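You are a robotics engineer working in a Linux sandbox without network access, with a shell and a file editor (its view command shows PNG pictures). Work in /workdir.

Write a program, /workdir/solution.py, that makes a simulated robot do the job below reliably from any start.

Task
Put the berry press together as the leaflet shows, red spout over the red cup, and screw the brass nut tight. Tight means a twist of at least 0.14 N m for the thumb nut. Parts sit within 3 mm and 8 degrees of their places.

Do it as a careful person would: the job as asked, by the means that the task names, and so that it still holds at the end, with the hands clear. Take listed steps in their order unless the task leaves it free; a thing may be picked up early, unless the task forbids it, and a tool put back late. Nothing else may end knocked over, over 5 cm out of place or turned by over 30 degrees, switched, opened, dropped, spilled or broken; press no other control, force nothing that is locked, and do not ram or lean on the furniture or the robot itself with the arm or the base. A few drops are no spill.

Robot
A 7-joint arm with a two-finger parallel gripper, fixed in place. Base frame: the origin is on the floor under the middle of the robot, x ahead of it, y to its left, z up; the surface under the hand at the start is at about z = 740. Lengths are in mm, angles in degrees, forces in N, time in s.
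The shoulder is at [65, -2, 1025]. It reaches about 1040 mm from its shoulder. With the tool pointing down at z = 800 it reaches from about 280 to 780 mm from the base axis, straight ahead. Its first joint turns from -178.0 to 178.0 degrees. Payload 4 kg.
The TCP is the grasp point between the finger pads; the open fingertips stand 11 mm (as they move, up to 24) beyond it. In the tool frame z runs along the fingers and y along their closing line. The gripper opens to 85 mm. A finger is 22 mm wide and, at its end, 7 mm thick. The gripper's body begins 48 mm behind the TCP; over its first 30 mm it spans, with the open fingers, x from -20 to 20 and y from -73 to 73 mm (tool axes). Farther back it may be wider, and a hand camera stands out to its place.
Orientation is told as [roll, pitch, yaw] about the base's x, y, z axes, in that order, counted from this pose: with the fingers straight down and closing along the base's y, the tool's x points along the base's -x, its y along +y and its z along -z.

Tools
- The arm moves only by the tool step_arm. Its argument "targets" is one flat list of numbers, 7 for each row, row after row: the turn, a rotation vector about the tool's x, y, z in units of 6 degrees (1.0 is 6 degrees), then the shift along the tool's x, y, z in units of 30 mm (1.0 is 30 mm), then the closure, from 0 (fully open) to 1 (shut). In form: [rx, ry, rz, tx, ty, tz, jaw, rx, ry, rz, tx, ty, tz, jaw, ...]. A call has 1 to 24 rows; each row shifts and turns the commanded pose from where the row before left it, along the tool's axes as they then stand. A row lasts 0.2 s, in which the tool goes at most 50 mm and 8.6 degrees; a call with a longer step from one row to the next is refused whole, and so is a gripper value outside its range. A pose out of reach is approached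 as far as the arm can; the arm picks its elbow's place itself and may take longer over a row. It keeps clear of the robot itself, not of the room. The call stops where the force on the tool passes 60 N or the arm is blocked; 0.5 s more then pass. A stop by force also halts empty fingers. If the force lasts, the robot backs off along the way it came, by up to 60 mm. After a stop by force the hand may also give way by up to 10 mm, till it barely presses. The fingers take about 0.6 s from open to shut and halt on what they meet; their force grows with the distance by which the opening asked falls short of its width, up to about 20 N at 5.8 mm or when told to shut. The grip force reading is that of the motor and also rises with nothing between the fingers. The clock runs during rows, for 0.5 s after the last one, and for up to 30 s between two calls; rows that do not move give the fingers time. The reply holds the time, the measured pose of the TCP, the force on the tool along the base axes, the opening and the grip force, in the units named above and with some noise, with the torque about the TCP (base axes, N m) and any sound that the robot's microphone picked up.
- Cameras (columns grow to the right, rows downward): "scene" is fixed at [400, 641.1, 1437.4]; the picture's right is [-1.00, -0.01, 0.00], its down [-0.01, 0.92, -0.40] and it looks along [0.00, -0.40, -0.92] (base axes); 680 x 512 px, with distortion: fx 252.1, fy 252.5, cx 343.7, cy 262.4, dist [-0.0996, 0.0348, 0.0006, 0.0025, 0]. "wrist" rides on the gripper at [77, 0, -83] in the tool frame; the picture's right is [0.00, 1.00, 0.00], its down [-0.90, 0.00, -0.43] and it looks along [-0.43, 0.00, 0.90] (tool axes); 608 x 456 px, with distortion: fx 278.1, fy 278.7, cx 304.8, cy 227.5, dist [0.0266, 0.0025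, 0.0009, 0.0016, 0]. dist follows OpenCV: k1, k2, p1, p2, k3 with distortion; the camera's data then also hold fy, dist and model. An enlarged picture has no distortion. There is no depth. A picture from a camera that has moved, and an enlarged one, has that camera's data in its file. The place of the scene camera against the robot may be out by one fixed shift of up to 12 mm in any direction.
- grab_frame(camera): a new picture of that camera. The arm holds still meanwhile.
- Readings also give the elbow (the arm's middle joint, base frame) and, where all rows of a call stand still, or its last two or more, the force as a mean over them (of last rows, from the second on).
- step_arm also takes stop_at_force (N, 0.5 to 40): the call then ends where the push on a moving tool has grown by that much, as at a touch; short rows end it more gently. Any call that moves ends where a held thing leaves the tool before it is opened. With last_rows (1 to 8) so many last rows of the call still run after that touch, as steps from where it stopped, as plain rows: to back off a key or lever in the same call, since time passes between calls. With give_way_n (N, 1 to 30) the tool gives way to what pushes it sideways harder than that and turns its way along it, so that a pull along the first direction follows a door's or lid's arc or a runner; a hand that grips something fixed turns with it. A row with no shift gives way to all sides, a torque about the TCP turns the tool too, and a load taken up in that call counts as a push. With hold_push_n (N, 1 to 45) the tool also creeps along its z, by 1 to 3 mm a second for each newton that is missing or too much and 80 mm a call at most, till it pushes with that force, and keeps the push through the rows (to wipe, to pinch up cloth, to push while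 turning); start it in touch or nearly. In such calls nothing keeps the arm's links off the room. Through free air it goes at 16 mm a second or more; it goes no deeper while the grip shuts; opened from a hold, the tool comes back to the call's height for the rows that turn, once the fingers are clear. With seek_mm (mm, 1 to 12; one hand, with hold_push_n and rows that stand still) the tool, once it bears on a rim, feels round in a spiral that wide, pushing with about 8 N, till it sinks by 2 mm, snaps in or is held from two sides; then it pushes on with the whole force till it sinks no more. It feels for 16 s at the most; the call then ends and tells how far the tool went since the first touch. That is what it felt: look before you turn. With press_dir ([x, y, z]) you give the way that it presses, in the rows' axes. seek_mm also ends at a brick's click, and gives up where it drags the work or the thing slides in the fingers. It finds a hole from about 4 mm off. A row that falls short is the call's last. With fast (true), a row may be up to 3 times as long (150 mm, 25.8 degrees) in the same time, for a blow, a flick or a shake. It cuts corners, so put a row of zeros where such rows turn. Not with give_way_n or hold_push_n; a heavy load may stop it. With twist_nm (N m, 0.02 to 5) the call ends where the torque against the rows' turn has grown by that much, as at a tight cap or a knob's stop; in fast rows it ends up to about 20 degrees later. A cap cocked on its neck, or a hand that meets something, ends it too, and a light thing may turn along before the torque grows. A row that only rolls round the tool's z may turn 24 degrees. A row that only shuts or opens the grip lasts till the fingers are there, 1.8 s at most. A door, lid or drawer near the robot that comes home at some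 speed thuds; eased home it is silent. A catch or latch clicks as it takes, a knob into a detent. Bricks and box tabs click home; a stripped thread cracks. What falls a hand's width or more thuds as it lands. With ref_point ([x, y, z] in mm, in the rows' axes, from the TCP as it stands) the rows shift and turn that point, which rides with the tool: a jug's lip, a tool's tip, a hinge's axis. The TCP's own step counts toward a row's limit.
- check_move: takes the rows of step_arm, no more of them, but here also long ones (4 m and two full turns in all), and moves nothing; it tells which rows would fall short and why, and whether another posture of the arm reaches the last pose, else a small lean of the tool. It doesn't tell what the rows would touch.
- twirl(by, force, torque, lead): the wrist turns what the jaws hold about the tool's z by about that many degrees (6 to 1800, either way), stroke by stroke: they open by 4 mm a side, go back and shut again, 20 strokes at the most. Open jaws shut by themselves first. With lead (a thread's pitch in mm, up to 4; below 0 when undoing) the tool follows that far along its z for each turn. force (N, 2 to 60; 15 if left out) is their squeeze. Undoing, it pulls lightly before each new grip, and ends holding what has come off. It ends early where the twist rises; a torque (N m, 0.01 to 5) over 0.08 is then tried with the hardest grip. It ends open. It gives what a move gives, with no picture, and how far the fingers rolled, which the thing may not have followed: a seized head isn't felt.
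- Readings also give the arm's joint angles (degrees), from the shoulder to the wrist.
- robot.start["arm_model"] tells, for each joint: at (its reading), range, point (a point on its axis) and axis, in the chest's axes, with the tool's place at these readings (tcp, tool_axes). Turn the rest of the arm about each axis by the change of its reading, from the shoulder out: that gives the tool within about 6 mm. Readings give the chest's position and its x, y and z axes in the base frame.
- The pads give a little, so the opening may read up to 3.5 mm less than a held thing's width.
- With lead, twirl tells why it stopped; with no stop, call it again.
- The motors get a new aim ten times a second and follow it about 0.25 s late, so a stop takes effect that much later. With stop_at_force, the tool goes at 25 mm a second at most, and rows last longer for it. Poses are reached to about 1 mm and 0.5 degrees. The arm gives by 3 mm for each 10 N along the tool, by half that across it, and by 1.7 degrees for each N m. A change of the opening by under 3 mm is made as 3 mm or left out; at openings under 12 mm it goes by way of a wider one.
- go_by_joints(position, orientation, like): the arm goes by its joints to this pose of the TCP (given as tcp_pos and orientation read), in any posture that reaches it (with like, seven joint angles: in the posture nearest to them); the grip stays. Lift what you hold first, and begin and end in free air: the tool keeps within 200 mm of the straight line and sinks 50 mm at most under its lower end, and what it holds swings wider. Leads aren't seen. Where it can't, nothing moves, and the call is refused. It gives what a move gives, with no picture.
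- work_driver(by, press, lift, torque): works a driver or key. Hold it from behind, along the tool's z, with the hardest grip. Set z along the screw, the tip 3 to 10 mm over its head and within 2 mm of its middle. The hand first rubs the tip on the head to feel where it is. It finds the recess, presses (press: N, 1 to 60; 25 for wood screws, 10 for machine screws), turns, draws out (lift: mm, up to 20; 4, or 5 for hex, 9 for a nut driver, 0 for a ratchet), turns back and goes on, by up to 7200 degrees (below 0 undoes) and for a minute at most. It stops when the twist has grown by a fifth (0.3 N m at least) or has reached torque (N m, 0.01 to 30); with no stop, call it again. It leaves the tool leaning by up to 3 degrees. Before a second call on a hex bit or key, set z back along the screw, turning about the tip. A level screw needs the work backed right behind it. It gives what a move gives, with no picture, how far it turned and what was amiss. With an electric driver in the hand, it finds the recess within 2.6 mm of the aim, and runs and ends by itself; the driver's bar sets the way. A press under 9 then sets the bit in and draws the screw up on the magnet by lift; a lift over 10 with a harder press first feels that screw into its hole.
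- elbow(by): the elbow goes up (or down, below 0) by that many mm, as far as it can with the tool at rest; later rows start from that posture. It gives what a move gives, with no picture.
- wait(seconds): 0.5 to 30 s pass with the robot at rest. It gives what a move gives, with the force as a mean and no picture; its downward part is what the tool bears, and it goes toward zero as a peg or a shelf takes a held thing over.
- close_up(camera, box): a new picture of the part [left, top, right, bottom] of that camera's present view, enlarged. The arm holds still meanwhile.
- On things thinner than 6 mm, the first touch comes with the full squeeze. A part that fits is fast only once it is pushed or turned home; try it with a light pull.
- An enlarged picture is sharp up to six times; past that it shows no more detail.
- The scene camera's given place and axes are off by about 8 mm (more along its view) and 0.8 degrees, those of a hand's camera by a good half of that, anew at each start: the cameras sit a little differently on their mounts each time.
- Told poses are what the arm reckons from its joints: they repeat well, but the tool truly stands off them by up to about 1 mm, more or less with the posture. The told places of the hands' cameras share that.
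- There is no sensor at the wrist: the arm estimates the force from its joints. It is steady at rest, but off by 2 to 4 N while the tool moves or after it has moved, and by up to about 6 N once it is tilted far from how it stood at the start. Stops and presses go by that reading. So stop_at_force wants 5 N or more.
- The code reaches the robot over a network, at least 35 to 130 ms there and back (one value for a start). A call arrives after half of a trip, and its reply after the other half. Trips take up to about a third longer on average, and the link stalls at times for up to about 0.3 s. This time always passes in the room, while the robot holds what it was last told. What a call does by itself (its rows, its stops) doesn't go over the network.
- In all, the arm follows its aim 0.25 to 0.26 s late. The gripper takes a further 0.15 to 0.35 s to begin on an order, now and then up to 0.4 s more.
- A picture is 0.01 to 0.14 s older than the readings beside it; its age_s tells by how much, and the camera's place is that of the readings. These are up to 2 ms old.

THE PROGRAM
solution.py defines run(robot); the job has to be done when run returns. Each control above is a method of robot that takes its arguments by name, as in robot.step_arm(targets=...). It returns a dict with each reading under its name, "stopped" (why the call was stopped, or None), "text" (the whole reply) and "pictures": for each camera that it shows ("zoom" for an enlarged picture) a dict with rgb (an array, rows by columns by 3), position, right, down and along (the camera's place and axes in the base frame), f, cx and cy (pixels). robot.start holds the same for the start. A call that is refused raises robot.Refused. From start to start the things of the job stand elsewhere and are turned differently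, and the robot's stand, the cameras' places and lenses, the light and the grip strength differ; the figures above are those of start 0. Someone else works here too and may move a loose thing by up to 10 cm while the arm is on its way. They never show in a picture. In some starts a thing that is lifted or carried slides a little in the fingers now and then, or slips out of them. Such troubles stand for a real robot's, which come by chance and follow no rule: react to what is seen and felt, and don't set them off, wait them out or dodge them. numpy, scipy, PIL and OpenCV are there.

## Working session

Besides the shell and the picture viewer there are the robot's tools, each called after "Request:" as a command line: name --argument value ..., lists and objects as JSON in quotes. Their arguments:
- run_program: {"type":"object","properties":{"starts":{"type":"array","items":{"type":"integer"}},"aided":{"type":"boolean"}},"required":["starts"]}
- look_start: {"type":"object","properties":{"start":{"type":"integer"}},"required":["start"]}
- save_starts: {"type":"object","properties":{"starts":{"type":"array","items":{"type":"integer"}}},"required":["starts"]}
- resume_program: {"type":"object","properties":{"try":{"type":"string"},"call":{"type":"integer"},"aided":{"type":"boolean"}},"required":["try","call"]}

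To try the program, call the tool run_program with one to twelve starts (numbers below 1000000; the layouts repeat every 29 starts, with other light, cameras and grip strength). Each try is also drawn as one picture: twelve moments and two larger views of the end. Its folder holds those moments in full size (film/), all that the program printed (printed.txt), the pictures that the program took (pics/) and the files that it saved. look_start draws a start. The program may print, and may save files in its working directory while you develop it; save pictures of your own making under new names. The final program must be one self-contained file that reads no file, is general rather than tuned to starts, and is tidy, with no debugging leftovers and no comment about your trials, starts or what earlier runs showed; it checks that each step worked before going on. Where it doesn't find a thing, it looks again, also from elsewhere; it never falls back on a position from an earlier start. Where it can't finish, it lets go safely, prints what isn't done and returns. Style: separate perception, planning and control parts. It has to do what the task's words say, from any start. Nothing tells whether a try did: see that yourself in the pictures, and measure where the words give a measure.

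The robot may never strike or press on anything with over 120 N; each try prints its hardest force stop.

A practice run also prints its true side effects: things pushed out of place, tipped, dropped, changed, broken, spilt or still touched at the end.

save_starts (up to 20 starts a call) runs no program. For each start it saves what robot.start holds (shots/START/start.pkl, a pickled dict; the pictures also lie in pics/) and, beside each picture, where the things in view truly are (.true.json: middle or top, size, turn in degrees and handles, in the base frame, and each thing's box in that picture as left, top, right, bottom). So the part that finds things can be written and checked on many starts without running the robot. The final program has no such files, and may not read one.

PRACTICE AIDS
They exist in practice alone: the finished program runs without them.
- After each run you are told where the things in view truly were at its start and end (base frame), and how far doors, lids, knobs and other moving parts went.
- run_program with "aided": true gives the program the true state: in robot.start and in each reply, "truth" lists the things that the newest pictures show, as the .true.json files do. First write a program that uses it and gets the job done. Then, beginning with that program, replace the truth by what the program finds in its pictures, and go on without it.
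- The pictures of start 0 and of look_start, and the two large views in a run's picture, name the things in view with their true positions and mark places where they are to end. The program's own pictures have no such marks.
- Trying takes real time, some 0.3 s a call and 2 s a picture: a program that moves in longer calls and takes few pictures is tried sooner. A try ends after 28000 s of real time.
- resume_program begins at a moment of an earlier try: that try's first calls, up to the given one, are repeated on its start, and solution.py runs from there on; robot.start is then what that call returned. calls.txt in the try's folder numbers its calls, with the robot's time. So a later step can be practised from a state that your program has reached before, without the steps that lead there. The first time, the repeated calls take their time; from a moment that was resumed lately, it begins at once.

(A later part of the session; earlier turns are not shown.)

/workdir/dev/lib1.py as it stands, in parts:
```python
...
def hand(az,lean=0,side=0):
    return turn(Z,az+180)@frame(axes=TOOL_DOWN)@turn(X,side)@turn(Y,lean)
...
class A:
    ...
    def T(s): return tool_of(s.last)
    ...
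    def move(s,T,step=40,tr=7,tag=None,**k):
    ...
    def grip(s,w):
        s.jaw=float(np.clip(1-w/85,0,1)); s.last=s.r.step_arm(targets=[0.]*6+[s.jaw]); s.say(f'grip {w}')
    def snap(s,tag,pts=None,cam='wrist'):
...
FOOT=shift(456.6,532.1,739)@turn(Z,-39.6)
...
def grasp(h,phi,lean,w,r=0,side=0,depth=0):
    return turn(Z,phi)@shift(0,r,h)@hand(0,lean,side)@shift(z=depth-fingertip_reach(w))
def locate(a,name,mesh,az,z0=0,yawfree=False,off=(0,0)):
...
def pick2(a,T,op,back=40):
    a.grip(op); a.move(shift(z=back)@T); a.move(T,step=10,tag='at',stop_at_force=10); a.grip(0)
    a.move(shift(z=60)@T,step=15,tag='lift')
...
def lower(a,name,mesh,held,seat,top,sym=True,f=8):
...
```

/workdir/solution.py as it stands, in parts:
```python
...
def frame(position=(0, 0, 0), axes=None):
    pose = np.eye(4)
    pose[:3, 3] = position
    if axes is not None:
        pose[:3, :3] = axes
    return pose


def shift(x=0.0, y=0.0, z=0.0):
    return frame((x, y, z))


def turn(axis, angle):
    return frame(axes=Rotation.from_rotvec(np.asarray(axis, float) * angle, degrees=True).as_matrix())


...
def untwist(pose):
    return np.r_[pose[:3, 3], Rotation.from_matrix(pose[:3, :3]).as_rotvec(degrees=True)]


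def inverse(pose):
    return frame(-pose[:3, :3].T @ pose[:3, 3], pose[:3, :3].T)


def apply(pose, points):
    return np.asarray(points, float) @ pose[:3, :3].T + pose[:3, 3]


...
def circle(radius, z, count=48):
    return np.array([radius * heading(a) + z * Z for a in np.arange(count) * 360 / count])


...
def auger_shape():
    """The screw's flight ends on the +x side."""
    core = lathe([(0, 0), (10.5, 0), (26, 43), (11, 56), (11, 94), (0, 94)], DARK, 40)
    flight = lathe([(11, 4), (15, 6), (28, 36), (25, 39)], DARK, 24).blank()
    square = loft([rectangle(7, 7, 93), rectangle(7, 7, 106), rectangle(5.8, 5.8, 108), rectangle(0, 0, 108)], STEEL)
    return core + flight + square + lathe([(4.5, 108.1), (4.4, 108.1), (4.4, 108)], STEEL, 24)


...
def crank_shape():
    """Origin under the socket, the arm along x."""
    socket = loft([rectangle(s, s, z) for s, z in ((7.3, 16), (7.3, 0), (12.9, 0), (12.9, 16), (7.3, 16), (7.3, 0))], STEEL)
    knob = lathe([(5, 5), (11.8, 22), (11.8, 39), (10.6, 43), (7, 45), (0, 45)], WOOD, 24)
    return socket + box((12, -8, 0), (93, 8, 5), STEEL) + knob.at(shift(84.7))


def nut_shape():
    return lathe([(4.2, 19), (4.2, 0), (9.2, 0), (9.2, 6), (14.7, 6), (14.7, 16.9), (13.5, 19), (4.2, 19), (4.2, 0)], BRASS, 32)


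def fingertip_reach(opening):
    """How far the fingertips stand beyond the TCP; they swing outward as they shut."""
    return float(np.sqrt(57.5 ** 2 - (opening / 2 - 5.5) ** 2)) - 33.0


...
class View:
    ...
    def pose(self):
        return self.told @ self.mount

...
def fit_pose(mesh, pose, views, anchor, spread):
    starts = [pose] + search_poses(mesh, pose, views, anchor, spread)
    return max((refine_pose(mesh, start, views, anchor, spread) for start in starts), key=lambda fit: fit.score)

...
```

View /workdir/view/g.png

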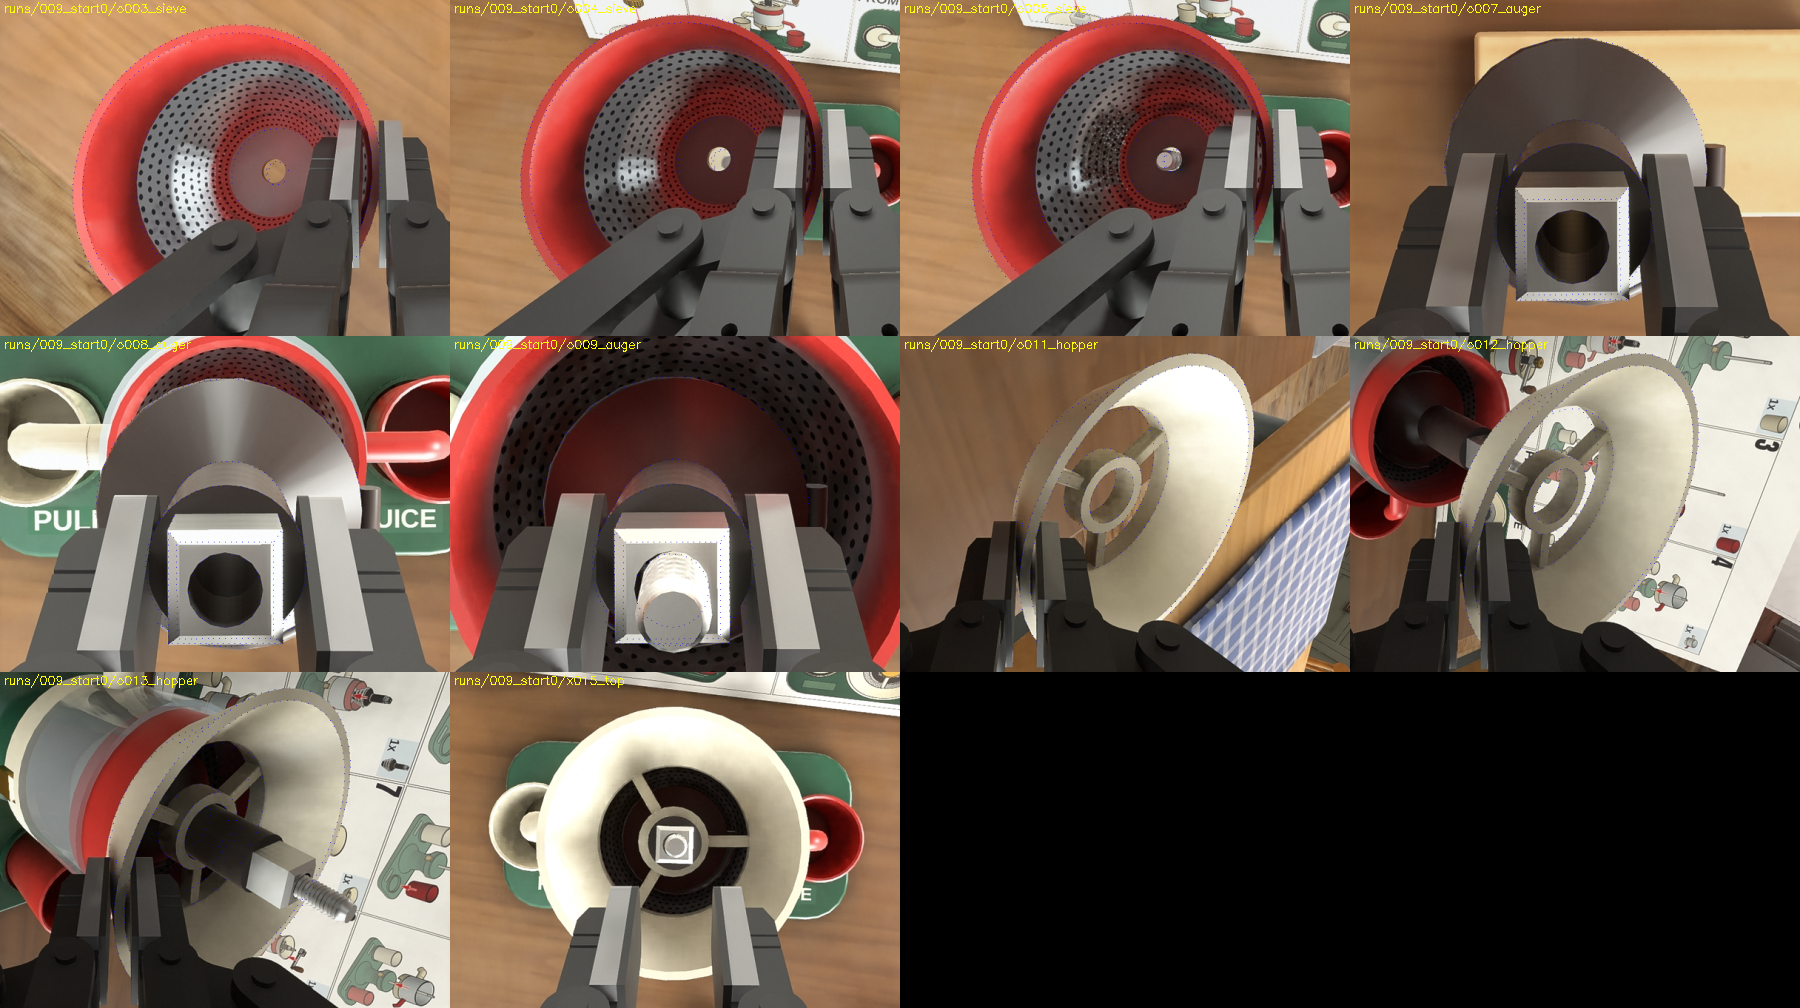

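```bash
cd /workdir
cat > dev/e5.py <<'EOF'
def run(robot):
    a=A(robot,0.75); AX=frame(FOOT[:3,3])
    v=a.snap('top',apply(AX,circle(20,210))); f=fit_pose(auger_shape(),FOOT@shift(z=105),[v],FOOT@shift(z=210),(1,1,1,0,0,3)); print(f.score,untwist(f.pose).round(1))
    SQ=frame(f.pose[:3,3],f.pose[:3,:3])
    P=locate(a,'berry press crank',crank_shape(),67,0,True,(-42,0)); G=shift(0,0,4)@hand(180,0)@shift(z=-fingertip_reach(26))
    pick2(a,P@G,50)
    lower(a,'crank',crank_shape(),inverse(G),SQ@shift(z=94)@turn(Z,0),228,False,10)
    a.grip(40); a.move(a.T@shift(z=-50),step=10,tag='away')
    P=locate(a,'thumb nut',nut_shape(),20); P=frame(P[:3,3])@turn(Z,20); G=shift(0,0,5)@hand(0,0)@shift(z=-fingertip_reach(29))
    pick2(a,P@G,55)
    lower(a,'nut',nut_shape(),inverse(G),AX@shift(z=214)@turn(Z,53),228,True,6)
EOF
cat src/00* src/1* src/2* dev/lib1.py dev/e5.py > solution.py
```

```text
(no output)
```

Request:
resume_program --try "009_start0" --call 140 --aided true

```text
start 0: the program ran to its end; ended at 251 s after 43 calls; force stops 0; side effects: bp nut is still touched; picture: runs/010_start0/film.png
truly, at the start (base frame, mm): berry press foot middle [456.0, 532.0, 854.0], turned -40.0 degrees; pulp cup middle [252.0, 440.0, 769.0], turned -169.0 degrees; juice cup middle [422.0, 171.0, 769.0], turned -15.0 degrees; press bowl middle [239.0, 788.0, 773.0], turned 43.0 degrees; cone sieve middle [134.0, 593.0, 774.0], turned -71.0 degrees; auger middle [483.0, 274.0, 806.0], turned -42.0 degrees; hopper middle [627.0, 327.0, 755.0], turned -90.0 degrees; berry press crank middle [365.0, 348.0, 762.0], turned -113.0 degrees; thumb nut middle [581.0, 184.0, 749.0], turned 152.0 degrees; green hood middle [57.0, 750.0, 765.0],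 turned -45.0 degrees; drying board middle [500.0, 260.0, 763.0], turned -42.0 degrees
truly, at the end (base frame, mm): berry press foot middle [456.0, 532.0, 854.0], turned -40.0 degrees; pulp cup middle [386.0, 590.0, 785.0], turned -152.0 degrees; juice cup middle [526.0, 475.0, 785.0], turned -20.0 degrees; press bowl middle [455.0, 534.0, 857.0], turned -40.0 degrees; cone sieve middle [456.0, 532.0, 874.0], turned -85.0 degrees; auger middle [456.0, 532.0, 898.0], turned -39.0 degrees; hopper middle [456.0, 532.0, 916.0], turned -68.0 degrees; berry press crank middle [490.0, 505.0, 957.0], turned -39.0 degrees; thumb nut middle [456.0, 532.0, 971.0], turned -175.0 degrees; leaflet middle [601.0, 673.0, 873.0], turned -44.0 degrees; drying board middle [500.0, 260.0, 763.0], turned -41.0 degrees
truly, parts that move: egg box lid turns from 0 (shut) to 150 (open) degrees: -0 at the start, -0 to -0 on the way, -0 at the end
[334.4, 274.6, 896.6] F [0.7, 1.4, -1.4] M [0.03, -0.07, 0.0] w 50.0 0.1 [-8, 19, -47, 136, -16, 6, 48] []
at err [-0.6  0.5  0.5] 0.38 [381.1, 386.2, 767.6] F [2.4, 0.5, -0.9] M [0.19, 0.35, 0.01] w 50.0 0.0 [47, 46, -5, 95, 6, 40, 12] []
grip 0 [381.6, 386.1, 767.7] F [2.8, 0.9, -0.5] M [0.15, 0.45, 0.04] w 26.0 19.8 [47, 46, -6, 94, 6, 40, 12] []
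lift err [-0.2  0.7 -0. ] 0.34 [381.5, 386.4, 827.1] F [1.7, 0.8, -3.2] M [0.23, 0.29, -0.11] w 26.0 19.6 [46, 40, -6, 92, 6, 48, 12] []
inhand crank 0.84 [ 1.7 -0.1 -2.7 -0.2  0.1 -0.3] at [380.8 384.8 796.4] tilt 0.1
inhand crank 0.74 [-0.8  0.2  1.1  0.   1.8 -0.2] at [455.  533.2 978.4] tilt 2.0
settled 0 [ 0.3  0.  -0.6]
down err [ 1.  -0.1  5.1] 0.22 [455.5, 532.9, 964.9] F [4.0, -1.7, 6.1] M [0.13, 0.66, 0.11] w 26.0 19.6 [50, 57, -18, 31, 17, 93, 83] []
part z [457.2 531.9 196.3]
inhand crank 0.79 [-0.2 -0.4 -0.9 -1.4  2.9  0. ] at [456.8 531.7 934.4] tilt 3.1
grip 40 [455.5, 532.9, 965.0] F [3.0, 0.9, 0.2] M [0.14, 0.56, 0.11] w 39.6 0.2 [50, 57, -18, 31, 17, 93, 83] []
away err [-1.6  0.6 -5.6] 0.00 [452.4, 534.3, 1009.4] F [-0.4, 2.4, -2.0] M [-0.08, 0.1, -0.12] w 39.6 0.0 [52, 58, -17, 20, 17, 103, 84] []
None err [2.5 0.6 3.4] 0.50 [509.0, 157.5, 1043.4] F [0.5, 2.0, -0.8] M [-0.1, 0.14, -0.38] w 39.6 0.1 [-41, 17, -74, 108, 33, 41, -28] []
locate thumb nut 0.77 [580.4 183.8 740.3  -0.   -0.  152. ] [581.0, 184.0, 749.0]
grip 55 [506.9, 157.4, 897.2] F [-0.2, 0.2, -0.4] M [0.16, 0.15, -0.03] w 54.8 0.0 [-8, 23, -34, 125, 71, 14, -67] []
at err [ 0.2 -0.5  0.2] 0.14 [580.6, 183.3, 769.3] F [0.4, 2.6, -1.1] M [-0.14, 0.15, -0.09] w 54.8 0.1 [-4, 60, -45, 82, 46, 58, -32] []
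grip 0 [580.3, 183.5, 769.7] F [0.4, 1.5, -1.3] M [-0.05, 0.08, -0.19] w 30.0 20.1 [-4, 59, -45, 82, 46, 57, -33] []
lift err [ 0.5 -0.1 -0.9] 0.10 [580.9, 183.7, 828.2] F [-0.2, 2.6, -4.6] M [-0.1, 0.04, -0.08] w 30.0 20.5 [-5, 55, -49, 80, 43, 64, -30] []
inhand nut 0.91 [ 1.   0.1 -1.2 -0.   0.2 -0. ] at [581.8 184.2 798.2] tilt 0.1
inhand nut 0.92 [-0.1 -0.1 -0.1  0.  -0.1  0. ] at [456.5 532.5 977.7] tilt 0.1
settled 5 [ 0.  -0.4 -0.5]
down err [ 0.2  0.3 14. ] 0.36 [456.3, 531.7, 991.1] F [0.8, 0.8, 0.4] M [0.19, 0.19, -0.02] w 30.0 19.9 [45, 61, -50, 25, 44, 101, -11] ["stopped in row 5: the force on the tool changed by as much as was asked; the commanded pose now lies on the row's line, as far along as the tool got"]
part z [457.  532.5 222. ]
inhand nut 0.95 [ 0.   0.1  0.2  0.3 -0.  -0. ] at [456.9 532.6 961.2] tilt 0.5
```

```bash
cd /workdir; ls; ls src dev runs
```

```text
dev
pics
runs
shots
solution.py
src
start0
view
dev:
a.py
ba.py
dimfit.py
e1.py
e2.py
e3.py
e4.py
e5.py
f1.py
f2.py
grid.py
lib0.py
lib1.py
m.py
mount0.pkl

runs:
002_start0
003_start1
003_start3
003_start4
003_start5
003_start6
003_start8
004_start0
005_start0
006_start0
007_start0
008_start0
009_start0
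010_start0

src:
00_head.py
10_mesh.py
15_shapes.py
20_view.py
25_fit.py
```

```bash
cd /workdir; cat src/00_head.py src/10_mesh.py src/15_shapes.py
```

```text
"""Assembles the berry press in the leaflet's order and tightens its thumb nut.

The file has five parts: geometry (frames and the shapes of the parts), perception (finding and
measuring the parts in pictures), planning (reach, clearance, choice of grips), control (moving
the arm and the gripper) and the job itself. Lengths are in mm, angles in degrees.
"""
import itertools
from dataclasses import dataclass, field

import cv2
import numpy as np
from scipy.spatial import cKDTree
from scipy.spatial.transform import Rotation

# ======================================================================================
# Geometry
# ======================================================================================

X, Y, Z = np.eye(3)
TOOL_DOWN = np.diag([-1.0, 1.0, -1.0])


def unit(v):
    return v / np.maximum(np.linalg.norm(v, axis=-1, keepdims=True), 1e-9)


def wrap(angle, period=360.0):
    return (angle + period / 2) % period - period / 2


def frame(position=(0, 0, 0), axes=None):
    pose = np.eye(4)
    pose[:3, 3] = position
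    if axes is not None:
        pose[:3, :3] = axes
    return pose


def shift(x=0.0, y=0.0, z=0.0):
    return frame((x, y, z))


def turn(axis, angle):
    return frame(axes=Rotation.from_rotvec(np.asarray(axis, float) * angle, degrees=True).as_matrix())


def twist(vector):
    """The pose for three shifts followed by a rotation vector."""
    return frame(vector[:3], Rotation.from_rotvec(vector[3:], degrees=True).as_matrix())


def untwist(pose):
    return np.r_[pose[:3, 3], Rotation.from_matrix(pose[:3, :3]).as_rotvec(degrees=True)]


def inverse(pose):
    return frame(-pose[:3, :3].T @ pose[:3, 3], pose[:3, :3].T)


def apply(pose, points):
    return np.asarray(points, float) @ pose[:3, :3].T + pose[:3, 3]


def bearing(vector):
    return float(np.degrees(np.arctan2(vector[1], vector[0])))


def heading(angle):
    return np.array([np.cos(np.radians(angle)), np.sin(np.radians(angle)), 0.0])


def angle_between(a, b):
    return float(np.degrees(np.arccos(np.clip(unit(a) @ unit(b), -1, 1))))


def tilt(pose):
    return angle_between(pose[:3, 2], Z)


def aligned(pose, direction, pivot=(0, 0, 0)):
    """The pose turned the least about its own point `pivot` so that its z is `direction`."""
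    axis = unit(np.cross(pose[:3, 2], direction))
    centre = frame(apply(pose, pivot))
    return centre @ turn(axis, angle_between(pose[:3, 2], direction)) @ inverse(centre) @ pose


def between(a, b, share):
    rotation = untwist(inverse(a) @ b)[3:]
    return frame(a[:3, 3] + share * (b[:3, 3] - a[:3, 3]), (a @ turn(rotation, share))[:3, :3])


def separation(a, b):
    """Distance and angle between two poses."""
    step = untwist(inverse(a) @ b)
    return float(np.linalg.norm(step[:3])), float(np.linalg.norm(step[3:]))


class Mesh:
    """Quadrilaterals with a colour each, and the edges between them that a picture may show."""

    FIELDS = ("faces", "normals", "colours", "edges", "sides", "creased")

    def __init__(self, *arrays):
        self.faces, self.normals, self.colours, self.edges, self.sides, self.creased = arrays

    def __add__(self, other):
        return Mesh(*(np.concatenate([getattr(self, f), getattr(other, f)]) for f in self.FIELDS))

    def at(self, pose):
        spin = pose[:3, :3].T
        return Mesh(apply(pose, self.faces), self.normals @ spin, self.colours,
                    apply(pose, self.edges), self.sides @ spin, self.creased)

    def blank(self):
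        """The same surface, hiding what is behind it but with no edges to look for."""
        return Mesh(self.faces, self.normals, self.colours, self.edges[:0], self.sides[:0], self.creased[:0])

    def scatter(self, spacing):
        """Points spread evenly over the surface, with the index of the face of each."""
        a, b, c, d = self.faces.transpose(1, 0, 2)
        area = np.linalg.norm(np.cross(c - a, d - b), axis=1) / 2
        rng = np.random.default_rng(0)
        index = rng.choice(len(area), int(6 * area.sum() / spacing ** 2) + 50, p=area / area.sum())
        u, v = rng.random((2, len(index), 1))
        points = (a[index] * (1 - u) + b[index] * u) * (1 - v) + (d[index] * (1 - u) + c[index] * u) * v
        keep = np.unique(np.floor(points / spacing), axis=0, return_index=True)[1]
        return points[keep], index[keep]


def loft(loops, colours):
    """The surface through closed loops that run anticlockwise and rise along its outside."""
    loops = np.asarray(loops, float)
    following = np.roll(loops, -1, axis=1)
    faces = np.stack([loops[:-1], following[:-1], following[1:], loops[1:]], axis=2)
    normals = unit(np.cross(faces[:, :, 2] - faces[:, :, 0], faces[:, :, 3] - faces[:, :, 1]))
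    paint = np.broadcast_to(np.reshape(colours, (-1, 1)), faces.shape[:2])
    edges = np.concatenate([faces[1:, :, :2].reshape(-1, 2, 3), faces[:, :, ::3].reshape(-1, 2, 3)])
    sides = np.concatenate([np.stack([normals[:-1], normals[1:]], axis=2).reshape(-1, 2, 3),
                            np.stack([np.roll(normals, 1, axis=1), normals], axis=2).reshape(-1, 2, 3)])
    creased = np.sum(sides[:, 0] * sides[:, 1], axis=1) < np.cos(np.radians(35))
    repainted = (paint[:-1] != paint[1:]).ravel()
    creased[:len(repainted)] |= repainted
    return Mesh(faces.reshape(-1, 4, 3), normals.reshape(-1, 3), paint.ravel(), edges, sides, creased)


def circle(radius, z, count=48):
    return np.array([radius * heading(a) + z * Z for a in np.arange(count) * 360 / count])


def lathe(profile, colours, count=48):
    return loft([circle(radius, z, count) for radius, z in profile], colours)


def rectangle(x, y, z):
    return np.array([[x, y, z], [-x, y, z], [-x, -y, z], [x, -y, z]], float)


def rounded(x, y, radius, z):
    corners = rectangle(x - radius, y - radius, z)
    return np.array([corner + radius * heading(90 * i + a) for i, corner in enumerate(corners)
                     for a in np.linspace(0, 90, 7)])


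def box(low, high, colour):
    x, y, z = (np.array(high, float) - low) / 2
    loops = [rectangle(0, 0, -z), rectangle(x, y, -z), rectangle(x, y, z), rectangle(0, 0, z)]
    return loft(loops, colour).at(frame((np.array(high, float) + low) / 2))


def pipe(path, radius, colour):
    """A round pipe along (x, z) points, shut at its far end."""
    points = np.array([[x, 0, z] for x, z in path], float)
    rings = [apply(aligned(frame(p), way), circle(radius, 0, 16))
             for p, way in zip(points, unit(np.gradient(points, axis=0)))]
    return loft(rings + [np.tile(points[-1], (16, 1))], colour)


GREEN, RED, CREAM, CLEAR, DARK, STEEL, BRASS, WOOD, GAUZE = range(9)
RING_X = 90.0
ROD_TOP = 227.5


def foot_shape():
    """Origin under the rod, x towards the juice ring, the key on the -y side."""
    plate = loft([rounded(128, 62, 30, 0), rounded(128, 62, 30, 13), rounded(126, 60, 28, 15),
                  rounded(0, 0, 0, 15)], GREEN)
    ring = lathe([(29, 14), (29, 20), (27, 20), (27, 14)], GREEN, 32)
    column = lathe([(46, 14), (46, 15), (31, 29), (29, 39), (31, 64), (40, 79), (40, 92), (38, 94), (0, 94)], GREEN)
    rod = lathe([(4, 93), (4, ROD_TOP - 2.5), (2.9, ROD_TOP), (0, ROD_TOP)], STEEL, 24)
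    key = loft([rectangle(6.5, 4, 76.5), rectangle(6.5, 4, 87), rectangle(5, 2.5, 90), rectangle(0, 0, 90)], BRASS)
    return plate + ring.at(shift(RING_X)) + ring.at(shift(-RING_X)) + column + rod + key.at(shift(y=-43))


def cup_shape(colour):
    return lathe([(0, 0), (24.5, 0), (28, 58), (26.3, 58), (22.4, 3), (0, 3)], colour)


def bowl_shape():
    """The red spout points along x."""
    body = lathe([(4.6, 16), (4.6, 12), (41, 12), (41, 0), (46, 0), (46, 16), (46, 66), (43.6, 66), (42.4, 16), (4.6, 16),
                  (4.6, 12)], [CREAM] * 5 + [CLEAR] * 3 + [CREAM] * 2)
    return body + pipe([(44, 25), (74, 21), (84, 11)], 6, RED) + pipe([(-44, 30), (-75, 22), (-83, 13)], 9, CREAM)


def sieve_shape():
    return lathe([(4.7, 3), (4.7, 0), (19.5, 0), (20.5, 3), (40, 40), (42, 40), (42, 68), (39.4, 68), (39.4, 40),
                  (18.8, 3), (4.7, 3), (4.7, 0)], [RED] * 3 + [GAUZE] + [RED] * 4 + [GAUZE] + [RED] * 2)


def auger_shape():
    """The screw's flight ends on the +x side."""
    core = lathe([(0, 0), (10.5, 0), (26, 43), (11, 56), (11, 94), (0, 94)], DARK, 40)
    flight = lathe([(11, 4), (15, 6), (28, 36), (25, 39)], DARK, 24).blank()
    square = loft([rectangle(7, 7, 93), rectangle(7, 7, 106), rectangle(5.8, 5.8, 108), rectangle(0, 0, 108)], STEEL)
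    return core + flight + square + lathe([(4.5, 108.1), (4.4, 108.1), (4.4, 108)], STEEL, 24)


def hopper_shape():
    funnel = lathe([(34, 8), (34, 0), (38, 0), (38.6, 5), (57, 30.6), (53.4, 30.6), (34, 8), (34, 0)], CREAM)
    return funnel + lathe([(11.4, 9.5), (11.4, 0), (16, 0), (16, 9.5), (11.4, 9.5), (11.4, 0)], CREAM, 32)


def crank_shape():
    """Origin under the socket, the arm along x."""
    socket = loft([rectangle(s, s, z) for s, z in ((7.3, 16), (7.3, 0), (12.9, 0), (12.9, 16), (7.3, 16), (7.3, 0))], STEEL)
    knob = lathe([(5, 5), (11.8, 22), (11.8, 39), (10.6, 43), (7, 45), (0, 45)], WOOD, 24)
    return socket + box((12, -8, 0), (93, 8, 5), STEEL) + knob.at(shift(84.7))


def nut_shape():
    return lathe([(4.2, 19), (4.2, 0), (9.2, 0), (9.2, 6), (14.7, 6), (14.7, 16.9), (13.5, 19), (4.2, 19), (4.2, 0)], BRASS, 32)


def fingertip_reach(opening):
    """How far the fingertips stand beyond the TCP; they swing outward as they shut."""
    return float(np.sqrt(57.5 ** 2 - (opening / 2 - 5.5) ** 2)) - 33.0


def hand_shape(opening):
    """The gripper, its camera and the wrist, in the tool frame."""
    tip, y = fingertip_reach(opening), opening / 2
    knuckle = np.array([0, 55 + opening * 0.085, -64 - opening * 0.275])
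    finger = box((-11, y, tip - 38), (11, y + 7.5, tip), DARK) + box((-8, y + 7, tip - 45), (8, y + 14, tip - 4), DARK)
    for start, end, width in (((0, y + 8, tip - 42), (0, y + 26, tip - 51), 14), ((0, y + 26, tip - 51), knuckle, 14),
                              ((0, y + 8, tip - 44), (0, 13, -78), 20)):
        way = np.array(end, float) - start
        link = box((-width, -6, -5), (width, 6, np.linalg.norm(way) + 5), DARK)
        finger += link.at(frame(start) @ turn(X, -np.degrees(np.arctan2(way[1], way[2]))))
    palm = loft([rectangle(30, 42, -90), rectangle(20, 40, -78), rectangle(16, 26, -48), rectangle(0, 0, -48)], DARK)
    wrist = lathe([(47, -360), (47, -150), (39, -125), (39, -80), (0, -80)], DARK, 12)
    fittings = box((-60, -20, -120), (-36, 20, -72), DARK) + box((38, -47, -175), (82, 47, -125), DARK)
    camera = box((-17, -17, -32), (17, 17, -1), DARK).at(shift(77, 0, -83) @ turn(Y, -25.5))
    return finger + finger.at(turn(Z, 180)) + palm + wrist + fittings, camera
```

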